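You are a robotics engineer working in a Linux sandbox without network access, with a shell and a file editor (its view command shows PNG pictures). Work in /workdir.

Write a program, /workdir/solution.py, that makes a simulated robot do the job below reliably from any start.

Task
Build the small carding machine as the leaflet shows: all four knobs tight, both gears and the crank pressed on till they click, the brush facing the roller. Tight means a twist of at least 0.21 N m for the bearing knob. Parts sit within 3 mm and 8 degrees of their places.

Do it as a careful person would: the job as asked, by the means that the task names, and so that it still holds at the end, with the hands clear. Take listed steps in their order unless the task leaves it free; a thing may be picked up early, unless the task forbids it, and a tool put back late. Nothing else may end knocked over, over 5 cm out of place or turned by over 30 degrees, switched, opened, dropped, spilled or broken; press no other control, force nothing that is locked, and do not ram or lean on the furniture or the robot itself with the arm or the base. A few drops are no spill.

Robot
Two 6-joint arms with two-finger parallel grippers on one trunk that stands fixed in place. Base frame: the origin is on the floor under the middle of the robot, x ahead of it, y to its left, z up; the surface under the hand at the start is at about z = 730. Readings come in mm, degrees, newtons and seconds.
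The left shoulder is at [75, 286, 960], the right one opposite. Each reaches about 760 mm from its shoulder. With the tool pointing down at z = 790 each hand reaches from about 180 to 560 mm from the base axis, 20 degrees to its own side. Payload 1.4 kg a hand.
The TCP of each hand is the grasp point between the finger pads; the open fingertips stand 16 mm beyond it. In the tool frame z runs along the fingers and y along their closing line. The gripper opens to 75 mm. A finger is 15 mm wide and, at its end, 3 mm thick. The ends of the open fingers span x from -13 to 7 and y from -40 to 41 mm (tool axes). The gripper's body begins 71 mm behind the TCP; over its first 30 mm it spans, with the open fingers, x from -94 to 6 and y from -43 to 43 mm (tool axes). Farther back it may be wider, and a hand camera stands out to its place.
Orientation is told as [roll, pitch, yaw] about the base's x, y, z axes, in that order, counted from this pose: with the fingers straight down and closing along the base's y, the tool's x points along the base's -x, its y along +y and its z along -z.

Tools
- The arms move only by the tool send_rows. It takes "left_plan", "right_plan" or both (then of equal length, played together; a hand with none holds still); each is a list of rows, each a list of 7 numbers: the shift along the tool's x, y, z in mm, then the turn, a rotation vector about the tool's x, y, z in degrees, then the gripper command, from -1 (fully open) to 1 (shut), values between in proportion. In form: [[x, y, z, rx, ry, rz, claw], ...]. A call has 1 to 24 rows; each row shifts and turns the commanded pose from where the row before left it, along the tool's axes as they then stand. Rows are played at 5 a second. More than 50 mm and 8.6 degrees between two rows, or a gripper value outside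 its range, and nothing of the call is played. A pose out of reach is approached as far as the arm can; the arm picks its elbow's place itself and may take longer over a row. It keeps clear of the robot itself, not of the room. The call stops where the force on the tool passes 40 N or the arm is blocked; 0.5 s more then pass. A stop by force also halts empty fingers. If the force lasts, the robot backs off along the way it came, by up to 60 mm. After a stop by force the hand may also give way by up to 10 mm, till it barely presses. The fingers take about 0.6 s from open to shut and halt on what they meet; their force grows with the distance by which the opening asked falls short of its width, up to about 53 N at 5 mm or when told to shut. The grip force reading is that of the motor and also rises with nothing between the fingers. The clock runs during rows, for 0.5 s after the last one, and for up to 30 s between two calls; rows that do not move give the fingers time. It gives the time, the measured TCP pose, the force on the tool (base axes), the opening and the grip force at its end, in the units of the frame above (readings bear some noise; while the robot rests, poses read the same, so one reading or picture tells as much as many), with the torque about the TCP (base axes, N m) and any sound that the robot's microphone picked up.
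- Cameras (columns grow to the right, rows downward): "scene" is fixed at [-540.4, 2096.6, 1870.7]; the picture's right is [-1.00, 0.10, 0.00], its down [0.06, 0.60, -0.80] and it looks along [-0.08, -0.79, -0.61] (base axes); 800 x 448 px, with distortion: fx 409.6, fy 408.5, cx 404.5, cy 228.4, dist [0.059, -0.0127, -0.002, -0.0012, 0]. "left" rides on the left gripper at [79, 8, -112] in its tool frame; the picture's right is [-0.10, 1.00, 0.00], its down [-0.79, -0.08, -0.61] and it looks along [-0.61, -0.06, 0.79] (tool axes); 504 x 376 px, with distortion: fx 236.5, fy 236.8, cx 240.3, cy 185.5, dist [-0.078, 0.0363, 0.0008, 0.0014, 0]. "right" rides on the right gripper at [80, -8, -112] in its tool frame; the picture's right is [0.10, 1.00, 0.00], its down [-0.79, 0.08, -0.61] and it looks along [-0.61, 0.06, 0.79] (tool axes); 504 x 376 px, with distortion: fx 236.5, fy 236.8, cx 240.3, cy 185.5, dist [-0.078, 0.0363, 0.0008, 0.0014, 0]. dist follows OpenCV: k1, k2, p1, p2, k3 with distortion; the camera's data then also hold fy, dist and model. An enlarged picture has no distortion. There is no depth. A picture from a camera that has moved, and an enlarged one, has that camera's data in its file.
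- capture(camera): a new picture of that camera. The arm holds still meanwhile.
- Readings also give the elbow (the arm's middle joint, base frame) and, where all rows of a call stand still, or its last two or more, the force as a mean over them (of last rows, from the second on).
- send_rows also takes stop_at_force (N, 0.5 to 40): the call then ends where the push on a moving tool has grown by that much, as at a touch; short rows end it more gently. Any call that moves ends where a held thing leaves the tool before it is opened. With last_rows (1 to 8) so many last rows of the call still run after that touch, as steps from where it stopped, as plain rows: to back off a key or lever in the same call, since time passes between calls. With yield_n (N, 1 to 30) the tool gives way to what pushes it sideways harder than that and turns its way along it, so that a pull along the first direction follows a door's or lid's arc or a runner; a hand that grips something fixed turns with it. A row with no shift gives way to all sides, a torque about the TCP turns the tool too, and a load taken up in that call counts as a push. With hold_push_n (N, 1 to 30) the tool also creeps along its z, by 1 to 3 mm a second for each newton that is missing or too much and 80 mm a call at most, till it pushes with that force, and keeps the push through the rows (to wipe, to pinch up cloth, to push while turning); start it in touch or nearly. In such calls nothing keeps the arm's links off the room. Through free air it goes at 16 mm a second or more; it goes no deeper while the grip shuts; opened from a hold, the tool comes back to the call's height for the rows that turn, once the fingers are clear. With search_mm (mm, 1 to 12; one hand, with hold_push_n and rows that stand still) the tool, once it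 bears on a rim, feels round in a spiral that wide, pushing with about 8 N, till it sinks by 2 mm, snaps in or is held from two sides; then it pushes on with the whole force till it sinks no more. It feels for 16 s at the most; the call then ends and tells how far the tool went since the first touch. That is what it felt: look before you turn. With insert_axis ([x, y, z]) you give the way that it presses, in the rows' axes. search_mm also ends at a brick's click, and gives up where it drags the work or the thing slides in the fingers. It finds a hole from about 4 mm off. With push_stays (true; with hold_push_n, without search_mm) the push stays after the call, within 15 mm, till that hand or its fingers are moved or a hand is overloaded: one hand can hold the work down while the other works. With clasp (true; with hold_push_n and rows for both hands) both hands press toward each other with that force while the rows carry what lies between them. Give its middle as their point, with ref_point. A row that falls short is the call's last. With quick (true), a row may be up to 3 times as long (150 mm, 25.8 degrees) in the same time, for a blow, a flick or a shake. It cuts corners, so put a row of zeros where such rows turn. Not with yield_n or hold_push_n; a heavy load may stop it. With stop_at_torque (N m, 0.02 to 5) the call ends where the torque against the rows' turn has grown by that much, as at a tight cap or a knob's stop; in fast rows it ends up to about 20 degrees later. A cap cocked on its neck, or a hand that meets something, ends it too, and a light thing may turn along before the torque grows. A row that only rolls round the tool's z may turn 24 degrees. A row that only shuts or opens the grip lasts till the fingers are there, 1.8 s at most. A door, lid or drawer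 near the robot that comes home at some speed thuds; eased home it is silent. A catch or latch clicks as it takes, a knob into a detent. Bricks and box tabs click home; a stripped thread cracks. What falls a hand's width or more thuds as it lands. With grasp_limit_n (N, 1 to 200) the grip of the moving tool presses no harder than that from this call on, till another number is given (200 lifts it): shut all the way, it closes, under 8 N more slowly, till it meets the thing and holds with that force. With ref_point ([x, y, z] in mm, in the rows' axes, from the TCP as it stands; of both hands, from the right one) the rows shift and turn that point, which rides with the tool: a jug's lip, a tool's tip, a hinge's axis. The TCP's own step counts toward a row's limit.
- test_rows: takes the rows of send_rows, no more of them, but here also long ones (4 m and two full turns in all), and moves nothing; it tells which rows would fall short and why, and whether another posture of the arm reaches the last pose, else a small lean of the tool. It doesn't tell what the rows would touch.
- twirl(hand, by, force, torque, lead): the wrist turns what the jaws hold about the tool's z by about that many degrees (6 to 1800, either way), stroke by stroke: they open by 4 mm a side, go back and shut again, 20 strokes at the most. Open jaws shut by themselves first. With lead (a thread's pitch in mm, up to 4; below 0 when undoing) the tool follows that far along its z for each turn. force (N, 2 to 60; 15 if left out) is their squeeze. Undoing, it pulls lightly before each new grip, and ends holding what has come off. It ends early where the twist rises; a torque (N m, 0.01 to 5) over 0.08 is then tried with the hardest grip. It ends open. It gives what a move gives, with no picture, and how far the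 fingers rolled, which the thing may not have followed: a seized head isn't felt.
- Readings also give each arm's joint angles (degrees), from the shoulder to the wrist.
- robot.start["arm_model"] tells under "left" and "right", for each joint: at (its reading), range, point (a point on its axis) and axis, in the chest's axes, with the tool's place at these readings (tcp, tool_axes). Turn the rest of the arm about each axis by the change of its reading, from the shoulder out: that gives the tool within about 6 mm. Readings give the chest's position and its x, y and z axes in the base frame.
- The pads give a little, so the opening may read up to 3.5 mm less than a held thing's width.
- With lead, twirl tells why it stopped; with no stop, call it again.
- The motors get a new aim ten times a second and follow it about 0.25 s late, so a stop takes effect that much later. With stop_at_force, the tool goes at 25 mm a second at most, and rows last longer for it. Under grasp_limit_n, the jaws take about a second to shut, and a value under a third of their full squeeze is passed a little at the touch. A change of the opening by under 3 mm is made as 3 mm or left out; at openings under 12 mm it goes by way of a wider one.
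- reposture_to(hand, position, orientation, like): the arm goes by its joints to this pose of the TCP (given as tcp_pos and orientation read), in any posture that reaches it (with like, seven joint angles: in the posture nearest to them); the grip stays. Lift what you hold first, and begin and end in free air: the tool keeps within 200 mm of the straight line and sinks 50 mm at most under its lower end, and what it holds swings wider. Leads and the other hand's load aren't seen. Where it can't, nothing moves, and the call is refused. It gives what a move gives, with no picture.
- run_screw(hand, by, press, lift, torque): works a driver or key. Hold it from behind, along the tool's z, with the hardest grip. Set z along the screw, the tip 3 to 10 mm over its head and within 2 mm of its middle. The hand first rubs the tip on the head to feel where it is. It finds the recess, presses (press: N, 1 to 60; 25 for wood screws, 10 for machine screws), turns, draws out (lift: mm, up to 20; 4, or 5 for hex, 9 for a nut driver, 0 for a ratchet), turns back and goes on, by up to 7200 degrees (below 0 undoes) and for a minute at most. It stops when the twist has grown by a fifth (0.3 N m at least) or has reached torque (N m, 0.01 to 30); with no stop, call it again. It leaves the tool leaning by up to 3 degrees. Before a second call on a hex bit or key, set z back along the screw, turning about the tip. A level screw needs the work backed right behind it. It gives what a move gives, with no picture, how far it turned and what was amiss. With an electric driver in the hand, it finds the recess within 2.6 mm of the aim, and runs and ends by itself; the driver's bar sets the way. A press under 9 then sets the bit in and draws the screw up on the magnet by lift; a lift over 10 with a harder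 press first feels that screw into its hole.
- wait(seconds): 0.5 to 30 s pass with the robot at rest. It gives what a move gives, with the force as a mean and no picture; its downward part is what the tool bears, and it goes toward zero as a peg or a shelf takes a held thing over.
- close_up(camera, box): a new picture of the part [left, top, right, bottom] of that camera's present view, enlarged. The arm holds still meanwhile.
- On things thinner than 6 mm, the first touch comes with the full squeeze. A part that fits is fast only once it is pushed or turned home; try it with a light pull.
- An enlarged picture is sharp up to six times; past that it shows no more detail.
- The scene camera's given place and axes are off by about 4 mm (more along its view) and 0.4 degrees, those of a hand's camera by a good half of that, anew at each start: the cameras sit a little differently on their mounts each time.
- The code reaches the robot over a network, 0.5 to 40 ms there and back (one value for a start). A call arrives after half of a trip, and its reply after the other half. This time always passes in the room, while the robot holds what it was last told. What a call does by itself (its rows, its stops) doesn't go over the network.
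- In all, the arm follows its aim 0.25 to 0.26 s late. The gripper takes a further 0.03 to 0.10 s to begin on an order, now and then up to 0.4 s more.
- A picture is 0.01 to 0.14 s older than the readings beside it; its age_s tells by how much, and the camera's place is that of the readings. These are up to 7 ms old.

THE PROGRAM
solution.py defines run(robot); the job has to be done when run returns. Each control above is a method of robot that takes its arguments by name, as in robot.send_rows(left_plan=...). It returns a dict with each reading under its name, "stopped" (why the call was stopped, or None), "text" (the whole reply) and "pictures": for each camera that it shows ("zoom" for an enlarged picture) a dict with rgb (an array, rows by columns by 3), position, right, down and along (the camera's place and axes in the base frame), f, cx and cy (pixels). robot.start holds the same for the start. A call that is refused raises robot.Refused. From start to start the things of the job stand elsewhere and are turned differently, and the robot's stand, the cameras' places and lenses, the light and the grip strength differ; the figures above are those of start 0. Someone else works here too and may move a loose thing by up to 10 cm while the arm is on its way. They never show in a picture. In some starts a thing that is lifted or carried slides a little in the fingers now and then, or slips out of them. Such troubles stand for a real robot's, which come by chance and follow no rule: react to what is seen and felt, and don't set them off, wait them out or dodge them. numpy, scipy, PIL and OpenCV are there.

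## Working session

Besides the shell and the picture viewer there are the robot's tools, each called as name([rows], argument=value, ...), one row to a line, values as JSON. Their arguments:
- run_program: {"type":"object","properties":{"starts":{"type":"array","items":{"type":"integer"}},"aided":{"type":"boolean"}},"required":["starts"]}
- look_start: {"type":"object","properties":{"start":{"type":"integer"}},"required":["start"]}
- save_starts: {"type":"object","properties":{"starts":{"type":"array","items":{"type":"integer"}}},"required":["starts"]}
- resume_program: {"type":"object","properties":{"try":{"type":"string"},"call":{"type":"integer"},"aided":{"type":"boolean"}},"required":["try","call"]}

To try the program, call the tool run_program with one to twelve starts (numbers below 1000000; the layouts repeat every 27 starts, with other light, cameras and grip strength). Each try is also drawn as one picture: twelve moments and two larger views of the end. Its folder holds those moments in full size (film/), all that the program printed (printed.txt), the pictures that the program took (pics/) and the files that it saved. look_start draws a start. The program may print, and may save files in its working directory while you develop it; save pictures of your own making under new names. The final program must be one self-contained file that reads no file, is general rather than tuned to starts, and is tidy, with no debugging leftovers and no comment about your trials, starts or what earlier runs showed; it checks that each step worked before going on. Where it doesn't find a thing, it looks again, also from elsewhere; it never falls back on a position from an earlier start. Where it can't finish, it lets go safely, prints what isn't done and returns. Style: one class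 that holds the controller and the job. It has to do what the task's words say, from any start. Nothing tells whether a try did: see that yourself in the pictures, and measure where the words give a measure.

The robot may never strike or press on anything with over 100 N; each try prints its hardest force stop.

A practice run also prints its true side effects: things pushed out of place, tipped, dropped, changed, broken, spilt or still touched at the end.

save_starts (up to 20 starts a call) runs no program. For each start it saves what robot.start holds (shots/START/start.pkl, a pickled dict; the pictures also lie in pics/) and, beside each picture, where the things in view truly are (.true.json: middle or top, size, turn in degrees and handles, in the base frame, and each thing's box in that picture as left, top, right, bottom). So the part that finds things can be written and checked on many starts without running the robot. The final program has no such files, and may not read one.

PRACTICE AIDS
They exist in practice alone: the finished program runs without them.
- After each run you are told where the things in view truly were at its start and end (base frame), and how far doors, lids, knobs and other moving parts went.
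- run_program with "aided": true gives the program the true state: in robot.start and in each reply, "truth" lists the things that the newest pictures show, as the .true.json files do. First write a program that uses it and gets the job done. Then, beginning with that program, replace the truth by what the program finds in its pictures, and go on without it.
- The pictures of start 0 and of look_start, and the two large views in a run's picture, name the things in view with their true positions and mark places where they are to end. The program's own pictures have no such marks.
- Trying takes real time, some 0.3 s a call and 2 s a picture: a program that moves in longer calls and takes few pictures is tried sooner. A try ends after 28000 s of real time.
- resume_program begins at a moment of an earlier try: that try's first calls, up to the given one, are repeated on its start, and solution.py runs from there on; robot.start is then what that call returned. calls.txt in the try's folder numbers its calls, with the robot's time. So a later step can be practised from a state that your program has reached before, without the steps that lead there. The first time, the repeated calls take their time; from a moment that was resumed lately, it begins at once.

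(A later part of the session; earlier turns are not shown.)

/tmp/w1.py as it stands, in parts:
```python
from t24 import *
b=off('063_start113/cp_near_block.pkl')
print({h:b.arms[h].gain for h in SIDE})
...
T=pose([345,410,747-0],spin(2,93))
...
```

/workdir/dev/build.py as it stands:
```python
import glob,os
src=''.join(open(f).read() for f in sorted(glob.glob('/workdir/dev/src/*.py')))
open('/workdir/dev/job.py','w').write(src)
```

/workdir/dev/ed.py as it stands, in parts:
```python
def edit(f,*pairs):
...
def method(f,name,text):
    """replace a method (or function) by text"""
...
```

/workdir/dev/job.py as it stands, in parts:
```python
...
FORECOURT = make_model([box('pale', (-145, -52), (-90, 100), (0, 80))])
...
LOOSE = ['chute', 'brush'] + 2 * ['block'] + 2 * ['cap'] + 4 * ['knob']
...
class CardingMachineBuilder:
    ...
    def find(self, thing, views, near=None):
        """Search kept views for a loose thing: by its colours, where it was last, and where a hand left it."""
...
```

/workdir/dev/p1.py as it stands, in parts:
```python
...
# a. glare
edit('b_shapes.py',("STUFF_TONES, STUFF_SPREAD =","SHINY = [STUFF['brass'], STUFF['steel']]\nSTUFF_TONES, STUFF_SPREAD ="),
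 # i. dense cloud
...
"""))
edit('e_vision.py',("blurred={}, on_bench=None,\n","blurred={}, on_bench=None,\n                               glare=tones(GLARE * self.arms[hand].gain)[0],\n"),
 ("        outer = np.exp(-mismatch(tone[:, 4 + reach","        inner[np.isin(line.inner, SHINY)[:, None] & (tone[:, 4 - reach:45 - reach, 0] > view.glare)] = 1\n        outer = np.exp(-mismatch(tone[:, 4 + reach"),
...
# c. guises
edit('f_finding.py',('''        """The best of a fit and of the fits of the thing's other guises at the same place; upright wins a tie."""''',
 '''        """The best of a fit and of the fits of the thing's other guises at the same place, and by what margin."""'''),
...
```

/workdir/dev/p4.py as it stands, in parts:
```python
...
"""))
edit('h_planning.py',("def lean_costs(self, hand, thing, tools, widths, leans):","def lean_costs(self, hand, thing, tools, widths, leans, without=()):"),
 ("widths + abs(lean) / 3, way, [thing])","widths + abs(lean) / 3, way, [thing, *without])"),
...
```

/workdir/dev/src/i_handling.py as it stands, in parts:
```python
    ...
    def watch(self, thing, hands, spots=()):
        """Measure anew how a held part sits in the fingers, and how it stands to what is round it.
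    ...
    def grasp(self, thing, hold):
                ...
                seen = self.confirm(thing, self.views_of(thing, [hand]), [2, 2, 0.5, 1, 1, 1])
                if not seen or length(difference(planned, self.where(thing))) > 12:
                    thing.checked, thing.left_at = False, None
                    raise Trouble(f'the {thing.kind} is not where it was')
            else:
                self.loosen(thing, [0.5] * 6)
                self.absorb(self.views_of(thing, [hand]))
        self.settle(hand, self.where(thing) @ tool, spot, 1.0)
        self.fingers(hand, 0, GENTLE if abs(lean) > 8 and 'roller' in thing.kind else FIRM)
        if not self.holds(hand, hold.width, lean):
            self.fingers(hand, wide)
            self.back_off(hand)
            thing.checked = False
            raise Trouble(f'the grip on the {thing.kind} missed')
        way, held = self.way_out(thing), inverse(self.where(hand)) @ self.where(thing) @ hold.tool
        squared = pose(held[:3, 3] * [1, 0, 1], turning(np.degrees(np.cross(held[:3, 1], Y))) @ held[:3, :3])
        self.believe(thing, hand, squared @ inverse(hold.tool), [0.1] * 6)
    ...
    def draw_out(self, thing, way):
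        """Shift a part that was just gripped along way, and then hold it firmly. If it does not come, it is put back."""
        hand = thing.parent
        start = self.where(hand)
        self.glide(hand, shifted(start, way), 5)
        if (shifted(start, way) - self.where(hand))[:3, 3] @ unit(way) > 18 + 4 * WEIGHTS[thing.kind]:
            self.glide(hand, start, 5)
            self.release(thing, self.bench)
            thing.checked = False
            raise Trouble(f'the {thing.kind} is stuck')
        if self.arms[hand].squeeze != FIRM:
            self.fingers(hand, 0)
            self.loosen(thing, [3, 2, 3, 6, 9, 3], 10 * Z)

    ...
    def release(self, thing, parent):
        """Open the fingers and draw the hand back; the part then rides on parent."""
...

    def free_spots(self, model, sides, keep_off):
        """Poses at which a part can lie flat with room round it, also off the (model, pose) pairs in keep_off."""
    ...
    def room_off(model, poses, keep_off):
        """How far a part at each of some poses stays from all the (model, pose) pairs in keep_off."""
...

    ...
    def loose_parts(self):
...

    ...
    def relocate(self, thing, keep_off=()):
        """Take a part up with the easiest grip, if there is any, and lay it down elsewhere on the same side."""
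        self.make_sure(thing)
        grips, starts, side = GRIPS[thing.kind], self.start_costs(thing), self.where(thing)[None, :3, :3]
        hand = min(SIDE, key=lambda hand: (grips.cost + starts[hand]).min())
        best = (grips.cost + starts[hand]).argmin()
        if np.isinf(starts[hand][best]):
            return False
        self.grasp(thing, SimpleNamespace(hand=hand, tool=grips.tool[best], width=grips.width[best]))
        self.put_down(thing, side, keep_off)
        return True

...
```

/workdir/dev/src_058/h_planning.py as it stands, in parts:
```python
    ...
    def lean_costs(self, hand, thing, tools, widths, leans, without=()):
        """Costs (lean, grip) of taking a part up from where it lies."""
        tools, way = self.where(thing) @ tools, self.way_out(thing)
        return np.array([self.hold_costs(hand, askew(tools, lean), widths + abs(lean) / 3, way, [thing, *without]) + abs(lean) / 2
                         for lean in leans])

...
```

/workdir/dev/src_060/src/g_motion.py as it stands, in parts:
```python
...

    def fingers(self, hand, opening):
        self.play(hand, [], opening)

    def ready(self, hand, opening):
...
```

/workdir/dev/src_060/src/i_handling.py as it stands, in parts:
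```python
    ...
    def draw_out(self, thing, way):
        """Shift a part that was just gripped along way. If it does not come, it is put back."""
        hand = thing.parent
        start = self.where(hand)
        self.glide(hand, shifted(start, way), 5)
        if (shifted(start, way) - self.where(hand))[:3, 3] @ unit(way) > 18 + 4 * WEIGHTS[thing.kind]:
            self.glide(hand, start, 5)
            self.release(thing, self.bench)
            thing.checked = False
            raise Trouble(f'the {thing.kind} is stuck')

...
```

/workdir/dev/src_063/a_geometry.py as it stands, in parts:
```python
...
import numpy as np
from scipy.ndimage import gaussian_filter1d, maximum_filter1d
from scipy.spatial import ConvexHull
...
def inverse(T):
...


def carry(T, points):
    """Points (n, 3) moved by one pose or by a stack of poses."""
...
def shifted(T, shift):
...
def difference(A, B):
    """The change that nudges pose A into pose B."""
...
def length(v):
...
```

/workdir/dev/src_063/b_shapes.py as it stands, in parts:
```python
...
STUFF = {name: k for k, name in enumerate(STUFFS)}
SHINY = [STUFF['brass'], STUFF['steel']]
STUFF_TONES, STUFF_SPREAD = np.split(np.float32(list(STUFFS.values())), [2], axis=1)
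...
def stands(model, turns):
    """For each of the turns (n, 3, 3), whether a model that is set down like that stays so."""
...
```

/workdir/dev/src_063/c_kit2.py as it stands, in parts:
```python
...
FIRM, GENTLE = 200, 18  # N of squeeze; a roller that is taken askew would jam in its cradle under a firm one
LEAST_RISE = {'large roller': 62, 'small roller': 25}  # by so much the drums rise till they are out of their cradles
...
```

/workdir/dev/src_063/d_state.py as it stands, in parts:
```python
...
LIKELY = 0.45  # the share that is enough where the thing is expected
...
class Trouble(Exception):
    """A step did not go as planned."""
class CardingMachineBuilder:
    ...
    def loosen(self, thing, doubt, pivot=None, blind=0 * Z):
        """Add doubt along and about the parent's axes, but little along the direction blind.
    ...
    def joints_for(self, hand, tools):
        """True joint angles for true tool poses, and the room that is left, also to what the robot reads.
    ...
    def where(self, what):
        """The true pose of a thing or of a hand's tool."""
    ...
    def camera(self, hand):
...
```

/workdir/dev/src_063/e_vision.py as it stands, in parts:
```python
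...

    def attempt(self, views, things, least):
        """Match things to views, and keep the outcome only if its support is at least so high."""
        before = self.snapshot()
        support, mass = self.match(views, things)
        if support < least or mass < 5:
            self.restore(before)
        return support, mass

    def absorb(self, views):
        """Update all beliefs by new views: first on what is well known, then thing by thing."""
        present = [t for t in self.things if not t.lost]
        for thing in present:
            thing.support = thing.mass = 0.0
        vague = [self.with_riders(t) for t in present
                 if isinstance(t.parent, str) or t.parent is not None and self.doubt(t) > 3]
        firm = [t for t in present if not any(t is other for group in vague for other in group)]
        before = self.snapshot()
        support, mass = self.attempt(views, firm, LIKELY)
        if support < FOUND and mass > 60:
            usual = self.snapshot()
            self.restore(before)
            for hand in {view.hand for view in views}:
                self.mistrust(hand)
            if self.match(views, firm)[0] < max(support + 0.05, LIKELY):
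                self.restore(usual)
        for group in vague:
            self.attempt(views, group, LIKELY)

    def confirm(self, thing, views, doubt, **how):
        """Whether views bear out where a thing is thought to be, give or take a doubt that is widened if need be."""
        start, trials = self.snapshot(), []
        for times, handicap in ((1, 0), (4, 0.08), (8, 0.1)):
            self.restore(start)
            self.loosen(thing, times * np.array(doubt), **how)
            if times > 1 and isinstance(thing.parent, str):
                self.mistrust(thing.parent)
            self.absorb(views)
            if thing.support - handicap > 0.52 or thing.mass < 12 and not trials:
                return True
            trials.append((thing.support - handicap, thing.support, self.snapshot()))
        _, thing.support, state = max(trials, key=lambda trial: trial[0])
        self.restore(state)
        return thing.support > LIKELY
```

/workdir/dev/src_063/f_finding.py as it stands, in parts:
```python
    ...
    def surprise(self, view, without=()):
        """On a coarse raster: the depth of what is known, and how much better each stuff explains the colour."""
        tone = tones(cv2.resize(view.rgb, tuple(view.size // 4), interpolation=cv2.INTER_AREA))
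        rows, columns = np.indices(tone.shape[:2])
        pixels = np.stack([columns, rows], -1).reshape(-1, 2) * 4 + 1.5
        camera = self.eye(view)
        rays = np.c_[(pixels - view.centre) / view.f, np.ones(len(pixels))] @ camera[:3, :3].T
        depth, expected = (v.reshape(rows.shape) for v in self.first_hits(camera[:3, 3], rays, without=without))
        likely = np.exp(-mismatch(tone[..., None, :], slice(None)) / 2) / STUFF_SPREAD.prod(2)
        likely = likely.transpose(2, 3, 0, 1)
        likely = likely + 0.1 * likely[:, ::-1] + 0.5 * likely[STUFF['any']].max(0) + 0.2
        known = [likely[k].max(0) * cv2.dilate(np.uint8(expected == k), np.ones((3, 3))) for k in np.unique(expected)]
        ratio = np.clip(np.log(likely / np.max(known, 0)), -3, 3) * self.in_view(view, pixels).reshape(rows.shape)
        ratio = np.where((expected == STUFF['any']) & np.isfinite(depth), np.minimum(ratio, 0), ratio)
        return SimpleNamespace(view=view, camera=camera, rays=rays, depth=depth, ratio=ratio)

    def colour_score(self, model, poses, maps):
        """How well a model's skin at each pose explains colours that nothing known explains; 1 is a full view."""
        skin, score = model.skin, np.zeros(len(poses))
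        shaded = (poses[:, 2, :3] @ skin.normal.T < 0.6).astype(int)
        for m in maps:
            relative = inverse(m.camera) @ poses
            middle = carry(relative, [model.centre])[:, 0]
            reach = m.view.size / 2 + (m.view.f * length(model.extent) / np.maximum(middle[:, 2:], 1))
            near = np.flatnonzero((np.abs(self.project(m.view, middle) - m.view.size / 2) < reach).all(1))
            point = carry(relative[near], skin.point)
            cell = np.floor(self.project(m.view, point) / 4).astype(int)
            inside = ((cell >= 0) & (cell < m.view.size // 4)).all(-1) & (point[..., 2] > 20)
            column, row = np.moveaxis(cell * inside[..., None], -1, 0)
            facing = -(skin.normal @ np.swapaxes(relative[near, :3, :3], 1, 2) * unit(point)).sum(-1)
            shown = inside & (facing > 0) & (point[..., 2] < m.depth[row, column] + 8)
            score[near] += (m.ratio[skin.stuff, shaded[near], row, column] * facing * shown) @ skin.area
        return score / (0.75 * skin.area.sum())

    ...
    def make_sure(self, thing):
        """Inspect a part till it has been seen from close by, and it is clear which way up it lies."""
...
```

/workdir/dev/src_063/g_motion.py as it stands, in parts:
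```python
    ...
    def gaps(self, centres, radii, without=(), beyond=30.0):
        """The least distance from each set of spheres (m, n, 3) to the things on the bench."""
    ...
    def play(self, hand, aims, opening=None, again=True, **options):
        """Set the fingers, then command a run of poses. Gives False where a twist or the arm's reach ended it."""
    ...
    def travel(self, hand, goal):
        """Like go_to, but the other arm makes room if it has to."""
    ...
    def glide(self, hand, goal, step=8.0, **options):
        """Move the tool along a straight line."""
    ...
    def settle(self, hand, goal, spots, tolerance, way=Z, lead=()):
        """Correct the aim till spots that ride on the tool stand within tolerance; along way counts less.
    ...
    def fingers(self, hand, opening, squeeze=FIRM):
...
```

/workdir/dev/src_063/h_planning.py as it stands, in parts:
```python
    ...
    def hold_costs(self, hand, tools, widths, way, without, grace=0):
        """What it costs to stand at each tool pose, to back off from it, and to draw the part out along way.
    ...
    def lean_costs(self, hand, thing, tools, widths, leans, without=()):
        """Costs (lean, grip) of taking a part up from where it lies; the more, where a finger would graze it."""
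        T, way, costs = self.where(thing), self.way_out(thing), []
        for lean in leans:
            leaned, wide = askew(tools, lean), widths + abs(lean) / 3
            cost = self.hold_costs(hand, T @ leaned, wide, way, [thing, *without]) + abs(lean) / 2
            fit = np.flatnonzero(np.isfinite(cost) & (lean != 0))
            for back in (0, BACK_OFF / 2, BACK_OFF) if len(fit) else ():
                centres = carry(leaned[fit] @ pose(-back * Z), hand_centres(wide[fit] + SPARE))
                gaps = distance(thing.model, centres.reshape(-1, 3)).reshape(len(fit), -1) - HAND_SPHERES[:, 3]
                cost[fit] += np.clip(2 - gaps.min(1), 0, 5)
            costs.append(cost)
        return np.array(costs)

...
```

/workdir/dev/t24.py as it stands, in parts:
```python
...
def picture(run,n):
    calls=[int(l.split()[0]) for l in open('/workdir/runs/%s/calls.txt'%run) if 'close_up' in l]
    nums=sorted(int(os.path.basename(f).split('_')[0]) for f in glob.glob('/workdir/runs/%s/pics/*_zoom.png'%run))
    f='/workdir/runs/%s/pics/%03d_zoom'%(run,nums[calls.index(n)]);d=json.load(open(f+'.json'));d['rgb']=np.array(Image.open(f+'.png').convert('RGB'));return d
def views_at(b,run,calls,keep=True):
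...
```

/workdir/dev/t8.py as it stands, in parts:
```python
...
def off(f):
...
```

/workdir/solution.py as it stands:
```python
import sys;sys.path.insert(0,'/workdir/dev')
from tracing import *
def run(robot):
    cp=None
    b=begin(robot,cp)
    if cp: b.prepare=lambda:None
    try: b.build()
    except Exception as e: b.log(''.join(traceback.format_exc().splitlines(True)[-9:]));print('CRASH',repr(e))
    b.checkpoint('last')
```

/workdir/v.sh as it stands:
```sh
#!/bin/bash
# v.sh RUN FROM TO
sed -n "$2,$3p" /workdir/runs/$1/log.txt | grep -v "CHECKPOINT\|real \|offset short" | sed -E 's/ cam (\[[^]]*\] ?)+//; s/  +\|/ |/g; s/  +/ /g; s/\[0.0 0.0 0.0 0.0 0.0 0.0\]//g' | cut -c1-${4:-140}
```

```bash
cd /workdir/dev; sed -n 76,387p src/g_motion.py; grep -n "squeeze" src/*.py tracing.py | cut -c1-170
```

```text
        return lines.reshape(-1, 6)[np.where(narrowest > min(gap[0, 0] - 0.7, 0), merit, -np.inf).argmax()]

    def route(self, hand, start, goal, margin):
        """Joint angles to pass on the way to goal, such that arm and load keep a margin; None if there are none."""
        ends = forward(hand, [start, goal])[0]
        end_gaps = self.clearance(hand, np.array([start, goal]), with_load=True, mind_other=True)
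        stops = [start, goal, self.rest_joints(hand)]
        for T, rise, back in itertools.product(ends, (35, 80, 140, 210), (0, 0.6, 1.5)):
            inward = unit((SHOULDER * [1, SIDE[hand], 1] - T[:3, 3]) * [1, 1, 0])
            q, room = backward(hand, shifted(T, rise * (Z + back * inward)))
            stops += [q] if room > 2 else []
        for T, back in itertools.product(ends, (40, 90)):
            q, room = backward(hand, T @ pose(-back * Z))
            stops += [q] if room > 2 else []
        for share in self.random.uniform(size=20):
            q = start + share * (goal - start) + self.random.normal(size=6) * 18 - [0, 20, 0, 0, 0, 0]
            stops += [q] if backward(hand, forward(hand, q)[0])[1] > 10 and q[2] > 25 else []
        stops = np.array(stops)
        roomy = self.clearance(hand, stops, with_load=True, mind_other=True) > margin
        vias = [k for k in range(2, len(stops)) if roomy[k]]
        cost = length((stops[:, None] - stops) * [1.5, 1.5, 1.2, 0.8, 0.8, 0.5]) + 8
        ways = [(0, *via, 1) for count in (0, 1, 2) for via in itertools.permutations(vias, count)]
        ways += [(0, a, 2, b, 1) for a, b in itertools.permutations(vias[1:], 2) if roomy[2]]
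        ways.sort(key=lambda way: cost[way[:-1], way[1:]].sum())
        free = {}

        def passable(a, b):
            if (a, b) not in free:
                q = np.linspace(stops[a], stops[b], int(cost[a, b] / 2.5) + 2)
                tools = forward(hand, q)[0]
                need = np.full(len(q), margin)
                for end, gap in zip(ends, end_gaps):
                    need = np.minimum(need, gap - 1 + 0.15 * length(tools[:, :3, 3] - end[:3, 3]))
                free[a, b] = (self.clearance(hand, q, with_load=True, mind_other=True, beyond=margin + 1) > need).all()
            return free[a, b]

        for way in ways:
            legs = list(zip(way, way[1:]))
            if len(free) < 150 and all(free.get(leg, True) for leg in legs) and all(passable(*leg) for leg in legs):
                return stops[list(way)]
        return None

    @staticmethod
    def rest_joints(hand):
        return backward(hand, pose([270, SIDE[hand] * 320, 1010], spin(1, -15) @ DOWN))[0]

    # ------------------------------------------------------------ moving

    def as_read(self, hand, q):
        """The joint readings at which the arm truly stands at q."""
        return q - self.joint_error(hand, q - self.joint_error(hand, q))

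    def effort(self, hand, force, point, q=None):
        """By how much the soft joints must be aimed beyond where they stand to exert a force at a point."""
        _, points, axes = forward(hand, self.joints(hand) if q is None else q)
        return (np.cross(point[..., None, :] - points, force) * axes).sum(-1) / 1000 * (1 / STIFFNESS + USUAL_FLEX)

    def burden(self, hand, q):
        """The effort that bears the weight of the hand's load."""
        load = self.arms[hand].load
        return self.effort(hand, WEIGHTS[load.kind] * Z, (self.tool_at(hand, q) @ load.local)[..., :3, 3], q) if load else 0.0

    def aim_for(self, hand, q):
        """The joint angles to command for the arm to truly stand at q."""
        return self.as_read(hand, q) + self.burden(hand, q) + self.arms[hand].sag

    def aimed(self, hand):
        """The true pose that the tool would have if nothing held it back."""
        q = backward(hand, self.arms[hand].aim)[0] - self.arms[hand].sag
        q = q + self.joint_error(hand, q)
        return self.tool_at(hand, q - self.burden(hand, q))

    @staticmethod
    def in_rows(poses, pace):
        """The poses after the first, with more put in where a step is too long for one row."""
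        rows = []
        for start, change in zip(poses, difference(np.array(poses[:-1]), np.array(poses[1:]))):
            count = int(max(length(change[:3]) / 48, length(change[3:]) / 8.3) / pace) + 1
            rows.append(nudged(start, np.outer(np.arange(1, count + 1) / count, change)))
        return np.concatenate(rows)

    def send(self, runs, **options):
        """Command a run of poses for each hand in runs, all in one call. Gives why it was stopped, if it was."""
        for hand, aims in runs.items():
            steps = inverse(np.concatenate([[self.arms[hand].aim], aims[:-1]])) @ aims
            turns = Rotation.from_matrix(steps[:, :3, :3]).as_rotvec(degrees=True)
            rows = np.c_[steps[:, :3, 3], turns, np.full(len(steps), self.arms[hand].claw)]
            options[hand + '_plan'] = rows.round(4).tolist()
        try:
            self.take_reading(self.robot.send_rows(**options))
        except self.robot.Refused as refusal:
            raise Trouble(f'a move was refused: {refusal}') from refusal
        for hand, aims in runs.items():
            self.arms[hand].aim = self.read_pose(hand) if self.reading['stopped'] else aims[-1]
        return self.reading['stopped']

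    def play(self, hand, aims, opening=None, again=True, **options):
        """Set the fingers, then command a run of poses. Gives False where a twist or the arm's reach ended it."""
        arm, asked = self.arms[hand], aims
        if opening is not None:
            arm.claw, aims = float(np.clip(1 - 2 * opening / FULL_OPENING, -1, 1)), [arm.aim, *aims]
        aims = self.in_rows([arm.aim, *aims], 3 if options.get('quick') else 1)
        for first in range(0, len(aims), 24):
            chunk = np.concatenate([[arm.aim], aims[first:first + 24]])
            stopped = self.send({hand: chunk[1:]}, **options)
            if stopped:
                if again and not first and re.search('row 1 .*blocked', stopped):
                    return self.play(hand, asked, opening, False, **options)
                if 'torque grew' not in stopped:
                    raise Trouble(stopped.split(';')[0])
                return False
            short = re.search(r'out of reach.*?row (\d+).*?short by ([\d.]+) mm and ([\d.]+) deg', self.reading['text'])
            if short:
                row = int(short[1])
                back = difference(chunk[row], chunk[row - 1])
                sizes = length(back.reshape(2, 3))
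                share = sizes @ [float(short[2]), float(short[3])] / max(sizes @ sizes, 1e-9)
                arm.aim = nudged(chunk[row], min(share, 1) * back)
                return False
        return True

    def follow(self, hand, stops, pace):
        """Go through true joint angles in straight joint moves, easing in and out.

        A stop leaves the robot's own aim only roughly known, so it is set right by where the arm comes to rest.
        """
        arm, expected = self.arms[hand], forward(hand, self.as_read(hand, stops[-1]))[0]
        arm.sag = np.zeros(6)
        stops = [backward(hand, arm.aim)[0]] + [self.aim_for(hand, q) for q in stops]
        q = np.concatenate([np.linspace(a, b, 40, endpoint=False) for a, b in zip(stops, stops[1:])] + [stops[-1:]])
        tools = forward(hand, q)[0]
        steps = difference(tools[:-1], tools[1:])
        effort = np.maximum.reduce([length(steps[:, :3]) / 36, length(steps[:, 3:]) / 7.5,
                                    np.abs(np.diff(q, axis=0)).max(1) / 8]) / pace
        done = np.r_[0, np.cumsum(effort + 1e-9)]
        speeds = np.ones(int(done[-1]) + 3)
        speeds[[0, -2, -1]] = 0.5, 0.5, 0.2
        marks = np.cumsum(speeds) / speeds.sum() * done[-1]
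        if not self.play(hand, forward(hand, np.array([np.interp(marks, done, joint) for joint in q.T]).T)[0]):
            return False
        miss = difference(expected, self.read_pose(hand))
        arm.aim = nudged(arm.aim, np.interp(length(miss * [1, 1, 1, 4, 4, 4]), (6, 14), (0.12, 0.9)) * miss)
        return True

    def travel(self, hand, goal):
        """Like go_to, but the other arm makes room if it has to."""
        alone, together = (self.clearance(hand, goal[None], with_load=True, mind_other=minded)[0] for minded in (False, True))
        if together < min(alone, 25) and not self.arms[OTHER[hand]].load:
            self.rest(OTHER[hand])
        try:
            self.go_to(hand, goal)
        except Trouble:
            if self.reading['stopped'] or self.arms[OTHER[hand]].load:
                raise
            self.rest(OTHER[hand])
            self.go_to(hand, goal)

    def get_clear(self, hand):
        """Draw a hand out of a tight place in a straight line, and make sure that it has come."""
        start = self.joints(hand)
        clear = self.lead_out(hand, start)
        if np.abs(clear - start).max() > 0.3:
            moved = self.glide(hand, self.tool_at(hand, clear), 14)
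            if not moved or length((self.aimed(hand) - self.where(hand))[:3, 3]) > 35:
                self.ease(hand, self.where(hand))
                raise Trouble(f'the {hand} hand does not come clear')
        return clear

    def go_to(self, hand, goal):
        """Go to true joint angles by a clear way, with a straight run where start or end is tight."""
        ends = self.get_clear(hand), self.lead_out(hand, goal)
        for margin, pace in ((22, 1), (11, 0.4)):
            stops = self.route(hand, *ends, margin)
            if stops is not None:
                break
        else:
            raise Trouble(f'there is no clear way for the {hand} arm')
        arrived = self.follow(hand, stops[1:], pace)
        if not (arrived and (np.abs(stops[-1] - goal).max() < 0.3 or self.glide(hand, self.tool_at(hand, goal), 10))):
            raise Trouble(f'the {hand} arm was stopped on its way')

    def rest(self, hand):
        if np.abs(self.joints(hand) - self.rest_joints(hand)).max() > 4:
            self.go_to(hand, self.rest_joints(hand))

    def trace(self, hand, tools, efforts=0.0, **options):
        """Lead the tool through true poses that lie close together; efforts are added to the joints' aims."""
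        q = self.aim_for(hand, self.joints_for(hand, tools)[0]) + efforts
        if q[-1, 2] < 20:
            raise Trouble(f'the {hand} arm would be stretched too far')
        return self.play(hand, forward(hand, q)[0], **options)

    def glide(self, hand, goal, step=8.0, **options):
        """Move the tool along a straight line."""
        start = self.aimed(hand)
        change = difference(start, goal)
        count = int(max(length(change[:3]), 2 * length(change[3:])) / step) + 1
        return self.trace(hand, nudged(start, np.outer(np.arange(1, count + 1) / count, change)), **options)

    def ease(self, hand, goal):
        """Take the aim straight through the joints to a pose near the tool, which lets any push fade."""
        start = backward(hand, self.arms[hand].aim)[0]
        end = self.aim_for(hand, self.joints_for(hand, goal)[0])
        count = int(np.abs(end - start).max() / 2) + 2
        self.play(hand, forward(hand, np.linspace(start, end, count + 1)[1:])[0])

    def settle(self, hand, goal, spots, tolerance, way=Z, lead=()):
        """Correct the aim till spots that ride on the tool stand within tolerance; along way counts less.

        With lead, the tool first creeps in from those distances along way, so that no joint has to turn back.
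        """
        arm, sag, excess = self.arms[hand], self.arms[hand].sag, 1
        for short in [*lead] + [0] * (7 - len(lead) // 2):
            aim = shifted(goal, short * way)
            if length(difference(self.aimed(hand), aim)) > 0.2 and not self.glide(hand, aim):
                raise Trouble(f'the {hand} hand was stopped')
            here = self.where(hand)
            miss = carry(here, spots) - carry(aim, spots)
            excused = (0.75 if lead else 0.6) * np.outer(miss @ way, way)
            if not short and length(miss - excused).max() < tolerance:
                return
            if excess > 1 and length(miss).max() > 4:
                arm.sag = sag
                self.ease(hand, here)
                raise Trouble(f'the {hand} hand is held back')
            wanted, reached = self.joints_for(hand, np.array([shifted(aim, excused.mean(0) * bool(lead)), here]))[0]
            arm.sag = arm.sag + 0.75 * (wanted - reached)
            pull = difference(*forward(hand, [reached, reached + arm.sag])[0])
            excess = max(1, np.abs(arm.sag).max() / 7, length(pull * [1, 1, 1, 3, 3, 3]) / 17)
            arm.sag /= excess

    def fingers(self, hand, opening, squeeze=FIRM):
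        options = {} if squeeze == self.arms[hand].squeeze else {'grasp_limit_n': squeeze}
        self.arms[hand].squeeze = squeeze
        self.play(hand, [], opening, **options)

    def ready(self, hand, opening):
        """Set the empty fingers for their next task, once they are clear of what they last stood round."""
        self.get_clear(hand)
        before = self.opening(hand)
        self.fingers(hand, opening)
        if self.opening(hand) > opening + 5:
            self.fingers(hand, before)
            raise Trouble(f'something is between the fingers of the {hand} hand')

    def snap(self, hand, points=None, least=90):
        """A view from a hand's camera, enlarged to just hold the given points."""
        lens = self.arms[hand].lens
        size = np.array(lens['rgb'].shape[1::-1])
        low, high = np.zeros(2), size
        if points is not None:
            seen = carry(inverse(self.camera(hand)), points)
            pixels = lens['f'] * seen[:, :2] / np.maximum(seen[:, 2:], 20) + [lens['cx'], lens['cy']]
            pixels = np.clip(pixels, 0, size)
            half = size / 2 * np.clip(((np.ptp(pixels, axis=0) + 24) / size).max(), least / size[0], 1)
            middle = np.clip((pixels.min(0) + pixels.max(0)) / 2, half, size - half)
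            low, high = middle - half, middle + half
        picture = self.robot.close_up(camera=hand, box=[int(round(v)) for v in (*low, *high)])['pictures']['zoom']
        if self.bench.lost:
            self.balance(hand, picture)
        return self.prepare_view(hand, picture)

    def viewpoints(self, hand, points, ranges, through=(), unlike=(), faces=Z):
        """Joint angles from which the hand's camera sees the points, the best first.

        The things in through hide nothing. Lines of sight like those in unlike are avoided, and so are
        those that graze a plane with the normal faces.
        """
        arm, target = self.arms[hand], points.mean(0)
        away, bearing, slant, roll = grid(ranges, np.arange(0, 360, 20), (12, 27, 42, 57, 72), (-60, -30, 0, 30, 60))
        R = spin(2, bearing) @ spin(1, -slant) @ DOWN @ spin(2, roll) @ spin(1, 17)
        sight = R @ spin(1, -17) @ Z
        q, room = self.joints_for(hand, pose(target - away[:, None] * sight - R @ arm.mount[:3, 3], R))
        cameras = self.tool_at(hand, q) @ arm.mount
        seen = carry(inverse(cameras), points)
        across, down = seen[..., 0] / seen[..., 2], seen[..., 1] / seen[..., 2]
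        framed = (np.abs(across) < 1) & (down > -0.77) & (down < -0.12)
        cost = away / 250 + slant / 90 + length(q - self.joints(hand)) / 120
        cost += 5 * np.exp(-(sight @ faces / 0.35) ** 2)
        for earlier in unlike:
            cost += 2 * np.exp(-(length(sight - earlier) / 0.5) ** 2)
        chosen = np.flatnonzero((room > 20) & (cameras[:, 0, 3] > 150))
        chosen = chosen[np.argsort((cost - 4 * framed.mean(1))[chosen])[:150]]
        if len(chosen):
            chosen = chosen[self.clearance(hand, q[chosen], with_load=True, mind_other=True) > 25][:50]
        centres, radii = self.arm_shape(OTHER[hand], self.joints(OTHER[hand]))
        for k in chosen:
            origin = cameras[k, :3, 3]
            rays = points - origin
            along = np.clip((centres - origin) @ rays.T / (rays ** 2).sum(1), 0, 1)
            free = (length(origin + along[..., None] * rays - centres[:, None]) > radii[:, None]).all(0)
            free &= self.first_hits(origin, rays, without=through)[0] > 1 - 3 / length(rays)
            cost[k] -= 5 * (framed[k] & free).mean()
        return q[chosen[np.argsort(cost[chosen])]]

    def look_at(self, hand, points, ranges, through=(), unlike=()):
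        """Bring a hand's camera to a good place and take in a view of the points."""
        places = self.viewpoints(hand, points, ranges, through, unlike)
        if len(places) < 20 and not self.arms[OTHER[hand]].load:
            self.rest(OTHER[hand])
            places = self.viewpoints(hand, points, ranges, through, unlike)
        for q in places[:6]:
            try:
                self.travel(hand, q)
            except Trouble:
                continue
            view = self.snap(hand, points)
            self.absorb([view])
            view.sight = unit(points.mean(0) - self.camera(hand)[:3, 3])
            return self.keep(view)
        raise Trouble(f'the {hand} camera has no place to look from')

src/c_kit2.py:8:FIRM, GENTLE = 200, 18  # N of squeeze; a roller that is taken askew would jam in its cradle under a firm one
src/d_state.py:39:                mount=inverse(read) @ self.picture_pose(lens), aim=read, sag=np.zeros(6), squeeze=FIRM, claw=-1.0, load=None, width=0.0,
src/g_motion.py:307:    def fingers(self, hand, opening, squeeze=FIRM):
src/g_motion.py:308:        options = {} if squeeze == self.arms[hand].squeeze else {'grasp_limit_n': squeeze}
src/g_motion.py:309:        self.arms[hand].squeeze = squeeze
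src/i_handling.py:82:        if self.arms[hand].squeeze != FIRM:
tracing.py:117:    for a in b.arms.values(): a.__dict__.setdefault('squeeze',FIRM)
```

```bash
cd /workdir/dev; export PYTHONPATH=/workdir/dev:$PYTHONPATH; cp -r src src_063; sed -n 8,20p src/d_state.py; sed -n 30,45p src/d_state.py; grep -n "def fingers" -A4 tracing.py; grep -n "def draw_out" -A8 tracing.py; grep -n "def put_down\|def absorb\|def confirm" -A3 tracing.py; cd ..; ./v.sh 063_start108 300 322 150
```

```text
ARM_DOUBT = np.r_[[1.5, 1.5, 1.5, 3, 3, 3], 0.4 * USUAL_FLEX + 0.001, [3.0] * 3, [1.2] * 3, [1.6] * 3, [0.3] * 3,
                  [0.1, 0.07, 0.07, 0.13, 0.13, 0.15], [1.1] * 3]

TRIES = 6  # how often a seat is tried before the job is given up
FOUND = 0.55  # the share of its edges that must show for a thing to count as seen
LIKELY = 0.45  # the share that is enough where the thing is expected
GLARE = 205  # from this brightness on, metal shows no colour
SLIP = np.array([1.2, 0.15, 1.2, 0.4, 2.5, 0.4])  # how a held part may have moved in the fingers between two looks
BUDGE = np.array([0.6, 0.6, 0, 0, 0, 0.15])  # how the frame may have moved after a touch


class Trouble(Exception):
    """A step did not go as planned."""
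        self.clicked = False
        self.whim = np.zeros(3)
        self.cov = np.zeros((0, 0))
        self.arms = {}
        for hand in SIDE:
            lens = robot.start['pictures'][hand]
            read = self.read_pose(hand)
            self.arms[hand] = SimpleNamespace(
                slot=self.new_slot(ARM_DOUBT), errors=np.zeros(len(ARM_DOUBT)), lens=lens, gain=np.ones(3),
                mount=inverse(read) @ self.picture_pose(lens), aim=read, sag=np.zeros(6), squeeze=FIRM, claw=-1.0, load=None, width=0.0,
                joints=self.read_joints(hand))
        self.bench = self.add_thing('bench', None, np.eye(4), [25, 30, 3, 0.1, 0.1, 3])
        self.frame = self.add_thing('frame', self.bench, FRAME_HOME, [1, 1, 0.1, 0.05, 0.05, 0.3])
        for kind, place in HOLDERS:
            self.add_thing(kind, self.bench, pose(place), [0.7, 0.7, 0.3, 1, 1, 1])

52:    def fingers(s,hand,o,q=FIRM):
53-        super().fingers(hand,o,q);s.log('fingers',hand,'%.0f'%o,'->',s.opening(hand))
54-    def offset(s,thing,place):
55-        r=super().offset(thing,place)
56-        if sys._getframe(1).f_code.co_name not in ("way_out","tell","screw","knob_height","review","press"): s.log('offset short',f1(r[0]),'entry',place.entry,'aside',f1(r[1]))
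85:    def draw_out(s,thing,way):
86-        h=thing.parent;a=s.where(h);super().draw_out(thing,way);s.log('drawn out',thing.kind,'by',f1((s.where(h)-a)[:3,3]),'F',f1(s.reading[h+'_ft_force']),'lag %.1f'%((shifted(a,way)-s.where(h))[:3,3]@unit(way)))
87-    def mistrust(s,hand):
88-        s.log('mistrust',hand);super().mistrust(hand)
89-    def stud_grip(s,stud,way):
90-        r=super().stud_grip(stud,way);s.log('stud',f1(stud),'way',f1(way),r[0],'at',f1(r[1][:3,3]),'z',f1(r[1][:3,2]),'y',f1(r[1][:3,1]));return r
91-    def trace(s,hand,tools,efforts=0.0,**o):
92-        r=super().trace(hand,tools,efforts,**o)
93-        if sys._getframe(1).f_code.co_name=='haul': s.log('drawn; left',f1(difference(s.where(hand),tools[-1])),'effort',f1(np.atleast_2d(efforts)[-1]),'F',f1(s.reading[hand+'_ft_force']))
21:    def absorb(s,views):
22-        c0={v.hand:s.camera(v.hand) for v in views};l0=[t.local for t in s.things]
23-        super().absorb(views)
24-        show=[(t,l) for t,l in zip(s.things,l0) if isinstance(t.parent,str) or t is s.focus or t is s.frame]
 350 522 settle left 1 miss [0.2 -0.2 -0.2]
 351 522 look#85 l| frame 0.83/51 | large roller 0.56/59 [-0.4 0.2 0.5 0.0 -0.3 -0.1]
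 353 524 settle left 2 miss [-0.6 -0.1 -1.5]
 354 525 fingers left 0 -> 54.6
 355 529 drawn out large roller by [1.9 0.3 63.5] F [1.6 -0.6 -3.9] lag 1.2
 356 529 look#86 l| frame 0.73/89 | large roller 0.73/47 [1.4 -0.1 -0.9 0.1 1.4 0.4]
 356 529 plan large roller 2.9 left at[-0.0 43.3 -7.0] z[0.0 -1.0 0.0]
 356 529 > engage large roller large roller
 358 534 RESYNC left [-1.7 0.3 -8.1 0.9 0.9 -0.4]
 362 538 look#87 lr| frame 0.62/230 | large roller 0.61/134 [-0.1 0.0 0.4 -0.1 -0.0 -0.1]
 365 541 settle left 3 miss [0.2 -0.4 -1.1 0.2 -0.5 -0.7]
 367 541 look#88 lr| frame 0.63/225 | large roller 0.63/121 [-0.0 0.1 -0.2 0.0 -0.0 0.1]
 370 544 settle left 3 miss [-0.3 -0.4 0.8 -0.3 -0.3 1.1]
 372 546 settle left 2 miss [-0.2 -0.1 -0.5 -0.2 -0.2 -0.2]
 378 546 look#89 rrlllr| frame 0.62/407 | large roller 0.71/470 [-0.0 0.1 -0.4 0.1 -0.1 -0.2]
 381 552 settle left 3 miss [-0.1 -0.5 0.7 -0.1 -0.5 0.7]
 384 553 look#90 lr| frame 0.62/257 | large roller 0.45/102 [0.0 -0.0 -0.0 0.0 0.0 -0.0]
 384 553 mistrust left
 384 553 look#91 lr| frame 0.62/257 | large roller 0.40/106 [0.0 0.0 -0.0 0.0 0.0 -0.0]
 384 553 mistrust left
 384 553 look#92 lr| frame 0.62/257 | large roller 0.44/106 [0.0 0.0 -0.0 0.0 0.0 -0.0]
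 384 553 TROUBLE the large roller is not seen in the fingers
```

```bash
cd /workdir/dev; export PYTHONPATH=/workdir/dev:$PYTHONPATH; cat > /tmp/e64.py <<'E'
from ed import *
edit('c_kit2.py',("FIRM, GENTLE = 200, 18  # N of squeeze; a roller that is taken askew would jam in its cradle under a firm one\n",""))
edit('d_state.py',("squeeze=FIRM, claw=-1.0, load=None, width=0.0,\n                joints","claw=-1.0, load=None,\n                width=0.0, joints"),
  ("GLARE = 205  # from this brightness on, metal shows no colour","FAINT = 0.35  # the share that is enough for a part that the fingers feel, which is often in their shadow\nGLARE = 205  # from this brightness on, metal and light wood show no colour"))
method('g_motion.py','fingers','''    def fingers(self, hand, opening):
        self.play(hand, [], opening)
''')
edit('i_handling.py',("self.fingers(hand, 0, GENTLE if abs(lean) > 8 and 'roller' in thing.kind else FIRM)","self.fingers(hand, 0)"),
 ("""        if self.arms[hand].squeeze != FIRM:
            self.fingers(hand, 0)
            self.loosen(thing, [3, 2, 3, 6, 9, 3], 10 * Z)
""",""),
 ('"""Shift a part that was just gripped along way, and then hold it firmly. If it does not come, it is put back."""','"""Shift a part that was just gripped along way. If it does not come, it is put back."""'),
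 ("self.where(thing)[None, :3, :3]\n        hand = min","self.where(thing)[:3, :3]\n        hand = min"))
method('i_handling.py','put_down','''    def landings(self, thing, side, keep_off):
        """Free spots on which a hand can lay its part, and their costs; if possible, such that the part lies steady."""
        hand, model, square = thing.parent, thing.model, Rotation.create_group('O').as_matrix()
        square = square[np.argsort(-(square[:, 2] @ self.where(thing)[2, :3]) - 0.9 * stands(model, square))[:12]]
        choices = [square, Rotation.random(2000, self.random).as_matrix()]
        if side is not None:
            choices.insert(0 if stands(model, side[None])[0] else 1, side[None])
        for sides in choices:
            poses = self.free_spots(model, sides, keep_off)
            for grace in (-3, 0, 3):
                widths = np.full(len(poses), self.arms[hand].width)
                costs = self.hold_costs(hand, poses @ inverse(thing.local), widths, 40 * Z, [thing], grace)
                if np.isfinite(costs).any():
                    return poses[np.isfinite(costs)], costs[np.isfinite(costs)]
        raise Trouble(f'there is no free spot for the {thing.kind}')

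    def put_down(self, thing, side=None, keep_off=()):
        """Lay a held part on a free spot in easy reach, on the given side or else little turned."""
        hand = thing.parent
        poses, costs = self.landings(thing, side, keep_off)
        costs += 25 * np.exp(-self.gaps(carry(poses, thing.model.cloud), 0.0, [thing, self.bench], 50.0) / 10)
        costs += 10 * ~stands(thing.model, poses[:, :3, :3]) + 3 * (1 - poses[:, 2, 2]) + np.abs(poses[:, 0, 3] - 420) / 40
        costs += length(difference(poses @ inverse(thing.local), self.where(hand)[None])) / 150
        costs += 4 * (self.room_off(thing.model, poses, [(FORECOURT, self.where(self.frame))]) < 14)
        goal = poses[costs.argmin()]
        self.travel(hand, self.joints_for(hand, shifted(goal, 25 * Z) @ inverse(thing.local))[0])
        with contextlib.suppress(Trouble):
            self.watch(thing, [hand])
            self.settle(hand, shifted(goal, 14 * Z) @ inverse(thing.local), carry(thing.local, [thing.model.centre]), 2.5)
        self.glide(hand, shifted(goal, -2 * Z) @ inverse(thing.local), 3)
        self.release(thing, self.bench)
        thing.checked = False
        self.make_sure(thing)
''')
edit('h_planning.py',('''        """Costs (lean, grip) of taking a part up from where it lies; the more, where a finger would graze it."""''',
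'''        """Costs (lean, grip) of taking a part up from where it lies.

        They are higher where a finger would graze it, or a roller would right itself sideways and jam in its cradle.
        """'''),
("            fit = np.flatnonzero(np.isfinite(cost) & (lean != 0))\n","            cost += np.abs(lean * (T @ tools)[:, 2, 0]) * (thing.kind in LEAST_RISE)\n            fit = np.flatnonzero(np.isfinite(cost) & (lean != 0))\n"))
edit('b_shapes.py',("SHINY = [STUFF['brass'], STUFF['steel']]","SHINY = [STUFF[name] for name in ('brass', 'steel', 'pale', 'cream')]"))
edit('e_vision.py',("            self.attempt(views, group, LIKELY)\n","            self.attempt(views, group, self.enough(group[0]))\n"),
 ("        return thing.support > LIKELY\n","        return thing.support > self.enough(thing)\n"),
 ("    def attempt(self,",'''    @staticmethod
    def enough(thing):
        return FAINT if isinstance(thing.parent, str) else LIKELY

    def attempt(self,'''))
edit('f_finding.py',("        likely = likely.transpose(2, 3, 0, 1)\n","""        likely = likely.transpose(2, 3, 0, 1)
        likely[SHINY, 0] += 0.2 / STUFF_SPREAD[SHINY].prod(2)[..., None] * (tone[..., 0] > view.glare)
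"""),
("""        for m in maps:
            ahead = np.minimum((level - m.camera[2, 3]) / np.minimum(m.rays[:, 2], -1e-3), m.depth.ravel())
""","""        for m in maps:
            ahead = np.minimum((level - m.camera[2, 3]) / np.minimum(m.rays[:, 2], -1e-3), m.depth.ravel())
            width = int(35 * m.view.f / np.median(ahead)) + 1  # what is alike over 140 mm is no part
            m.ratio -= np.maximum(uniform_filter(m.ratio, (1, 1, width, width), mode='nearest'), 0)
"""))
E
python3 /tmp/e64.py; grep -n "ndimage" src/a_geometry.py; sed -i 's/from scipy.ndimage import gaussian_filter1d, maximum_filter1d/from scipy.ndimage import gaussian_filter1d, maximum_filter1d, uniform_filter/' src/a_geometry.py
python3 - <<'E'
s=open('/workdir/dev/tracing.py').read()
s=s.replace("def fingers(s,hand,o,q=FIRM):\n        super().fingers(hand,o,q)","def fingers(s,hand,o):\n        super().fingers(hand,o)").replace("    for a in b.arms.values(): a.__dict__.setdefault('squeeze',FIRM)\n","    pass\n")
open('/workdir/dev/tracing.py','w').write(s)
E
grep -n "put_down(" src/*.py | cut -c1-140; python3 build.py; python3 /tmp/w1.py | tail -2
```

```text
14:from scipy.ndimage import gaussian_filter1d, maximum_filter1d
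src/i_handling.py:141:    def put_down(self, thing, side=None, keep_off=()):
src/i_handling.py:168:        self.put_down(thing, side, keep_off)
src/i_handling.py:236:                self.put_down(thing)
src/i_udrag.py:38:                    self.put_down(arm.load, keep_off=sweep)
src/j_job.py:51:                self.put_down(arm.load)
src/j_job.py:99:                self.put_down(arm.load)
src/j_job.py:119:                        self.put_down(arm.load)
[1.94 1.89 1.87 1.86 1.8 ] ['[349.7 407.4 750.4]', '[347.6 411.2 746.8]', '[348.2 408.1 752.0]', '[349.3 408.3 747.3]', '[350.6 411.6 748.7]']
True 0.833871708204113
```

```bash
cd /workdir/dev; export PYTHONPATH=/workdir/dev:$PYTHONPATH; python3 - <<'E'
from ed import *
edit('i_handling.py',("        self.glide(hand, shifted(goal, -2 * Z) @ inverse(thing.local), 3)\n","        with contextlib.suppress(Trouble):\n            self.glide(hand, shifted(goal, -2 * Z) @ inverse(thing.local), 3)\n"))
E
python3 build.py; cat > /tmp/w4.py <<'E'
from t24 import *
import sys,time
for run in sys.argv[1:]:
    b=off(run+'/cp_feed_chute.pkl');b.log=lambda *a:None
    calls=[int(l.split()[0]) for l in open('/workdir/runs/%s/calls.txt'%run) if 'close_up' in l][2:10]
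    loose=b.loose_parts();old=[(t.kind,carry(b.where(t),[t.model.centre])[0]) for t in loose]
    for t in b.things:
        if t.kind in LOOSE: t.lost=True
    vs=views_at(b,run,calls);t0=time.time();out=[]
    for t in b.things:
        if t.kind in LOOSE:
            ok=b.find(t,vs);c=carry(b.where(t),[t.model.centre])[0]
            out.append('%s %s'%(t.kind[:3],'%.0f'%min([length(c-p) for k,p in old if k==t.kind]+[999]) if ok else 'LOST'))
    print(run,'%.0fs'%(time.time()-t0),*out,flush=True)
E
(python3 /tmp/w4.py 063_start{108,109,110,113,114,116} > /tmp/o1 2>&1 &) ; python3 /tmp/w4.py 063_start{121,126,127,128,132,81} 2>&1 | tail -8; sleep 5; cat /tmp/o1; grep -c "find .* False" /workdir/runs/063_start*/log.txt
```

```text
063_start121 54s chu 1 bru 1 blo 1 blo 3 cap 1 cap 1 kno 1 kno 1 kno 1 kno 1
063_start126 55s chu 1 bru 1 blo 2 blo 3 cap 1 cap 1 kno 1 kno 1 kno 1 kno 1
063_start127 53s chu 1 bru 1 blo 2 blo 1 cap 1 cap 3 kno 1 kno 1 kno 1 kno 1
063_start128 52s chu 1 bru 1 blo 7 blo 2 cap 4 cap 4 kno 1 kno 1 kno 1 kno 1
063_start132 61s chu 1 bru 1 blo 1 blo 1 cap 1 cap 2 kno 1 kno 1 kno 1 kno 1
063_start81 49s chu 1 bru 0 blo 1 blo 1 cap 1 cap 1 kno 1 kno 1 kno 0 kno LOST
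063_start108 51s chu 2 bru 2 blo 2 blo 2 cap 1 cap 1 kno 2 kno 2 kno 2 kno LOST
063_start109 54s chu 0 bru 1 blo 1 blo 1 cap 3 cap 2 kno 2 kno 5 kno 1 kno 2
063_start110 50s chu 1 bru 1 blo 7 blo 3 cap 1 cap 17 kno 1 kno 1 kno 1 kno 1
063_start113 53s chu 0 bru 0 blo 154 blo 1 cap 0 cap 1 kno 0 kno 0 kno LOST kno 1
063_start114 55s chu 1 bru 1 blo 1 blo 11 cap 1 cap 3 kno 1 kno 1 kno 0 kno 0
063_start116 56s chu 1 bru 1 blo 2 blo 1 cap 1 cap 1 kno 1 kno 1 kno 1 kno 5
/workdir/runs/063_start108/log.txt:4
/workdir/runs/063_start109/log.txt:1
/workdir/runs/063_start110/log.txt:3
/workdir/runs/063_start113/log.txt:26
/workdir/runs/063_start114/log.txt:0
/workdir/runs/063_start116/log.txt:13
/workdir/runs/063_start121/log.txt:0
/workdir/runs/063_start126/log.txt:0
/workdir/runs/063_start127/log.txt:0
/workdir/runs/063_start128/log.txt:0
/workdir/runs/063_start132/log.txt:0
/workdir/runs/063_start81/log.txt:4
```

```bash
cd /workdir; grep "find .* False" runs/063_start{81,108}/log.txt | cut -c1-100 | head; ./full.sh 063_start108 large_roller
```

```text
runs/063_start81/log.txt:  20    28  find knob False 0.00 [540.0 -30.0 755.6] up [0.0 0.0 1.0]
runs/063_start81/log.txt: 341   500   find large roller False 0.14 [631.4 220.5 838.1] up [-0.2 -0.0
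runs/063_start81/log.txt: 401   619   find large roller False 0.22 [634.3 218.6 791.6] up [0.3 -0.3 
runs/063_start81/log.txt: 405   628   find large roller False 0.51 [634.3 218.6 791.6] up [0.3 -0.3 
runs/063_start108/log.txt: 320   464   find large roller False 0.38 [633.4 219.5 792.2] up [-0.2 0.0
runs/063_start108/log.txt: 324   474   find large roller False 0.13 [633.4 219.5 792.2] up [-0.2 0.0
runs/063_start108/log.txt:1531  2395   find crank False 0.10 [404.7 -71.5 767.1] up [0.9 -0.4 0.1]
runs/063_start108/log.txt:1786  2806     find brush False 0.32 [412.8 -287.9 778.6] up [-0.0 0.0 1.0
 295   420  CHECKPOINT large roller
/workdir/runs/063_start108
```

```bash
cd /workdir; ./mk.sh 063_start108 large_roller 4
```

```text
 295   420  CHECKPOINT large roller
/workdir/runs/063_start108
```

resume_program(try="063_start108", call=295)

```text
start 108: the program ran to its end; ended at 467 s after 46 calls; force stops 0; side effects: none; picture: runs/064_start108/film.png
truly, at the start (base frame, mm): feed chute middle [385.0, 249.0, 749.0], turned -92.0 degrees; bearing block middle [606.0, 329.0, 747.0], turned -8.0 degrees; bearing cap middle [502.0, -372.0, 746.0], turned 3.0 degrees; brass washer middle [410.0, -120.0, 749.0], turned -90.0 degrees; brass washer middle [410.0, -170.0, 749.0], turned -90.0 degrees; bearing block middle [620.0, 430.0, 739.0], turned 0.0 degrees; bearing cap middle [505.0, -477.0, 744.0], turned 173.0 degrees; brass washer middle [410.0, -220.0, 749.0], turned -90.0 degrees; brass washer middle [410.0, -270.0, 749.0], turned -90.0 degrees; large carding roller middle [617.0, 227.0, 798.0], turned -90.0 degrees; small carding roller middle [624.0, -293.0, 768.0], turned -90.0 degrees; packer brush middle [459.0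, 21.0, 766.0], turned 46.0 degrees; batt pick middle [485.0, -25.0, 793.0], turned -90.0 degrees; bearing knob middle [512.0, 207.0, 755.0], turned -162.0 degrees; bearing knob middle [360.0, 92.0, 746.0], turned 125.0 degrees; bearing knob middle [364.0, -141.0, 746.0], turned 175.0 degrees
truly, at the end (base frame, mm): feed chute middle [530.0, 71.0, 797.0], turned -68.0 degrees; bearing block middle [614.0, -27.0, 813.0], turned -68.0 degrees; bearing cap middle [502.0, -372.0, 746.0], turned 3.0 degrees; brass washer middle [410.0, -120.0, 749.0], turned -90.0 degrees; brass washer middle [410.0, -170.0, 749.0], turned -90.0 degrees; bearing block middle [540.0, -57.0, 813.0], turned -68.0 degrees; bearing cap middle [505.0, -477.0, 744.0], turned 173.0 degrees; large carding roller middle [580.0, -84.0, 821.0], turned -68.0 degrees; small carding roller middle [623.0, -293.0, 768.0], turned -90.0 degrees; packer brush middle [435.0, 506.0, 757.0], turned 106.0 degrees; batt pick middle [485.0, -25.0, 793.0], turned -90.0 degrees; bearing knob middle [360.0, 92.0, 746.0], turned 125.0 degrees; bearing knob middle [364.0, -141.0, 746.0], turned 175.0 degrees; bearing knob middle [527.0, -204.0, 755.0], turned -111.0 degrees; large yellow gear middle [475.0, 224.0, 798.0], turned -90.0 degrees; roller crank middle [479.0, -310.0, 776.0], turned 90.0 degrees
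```

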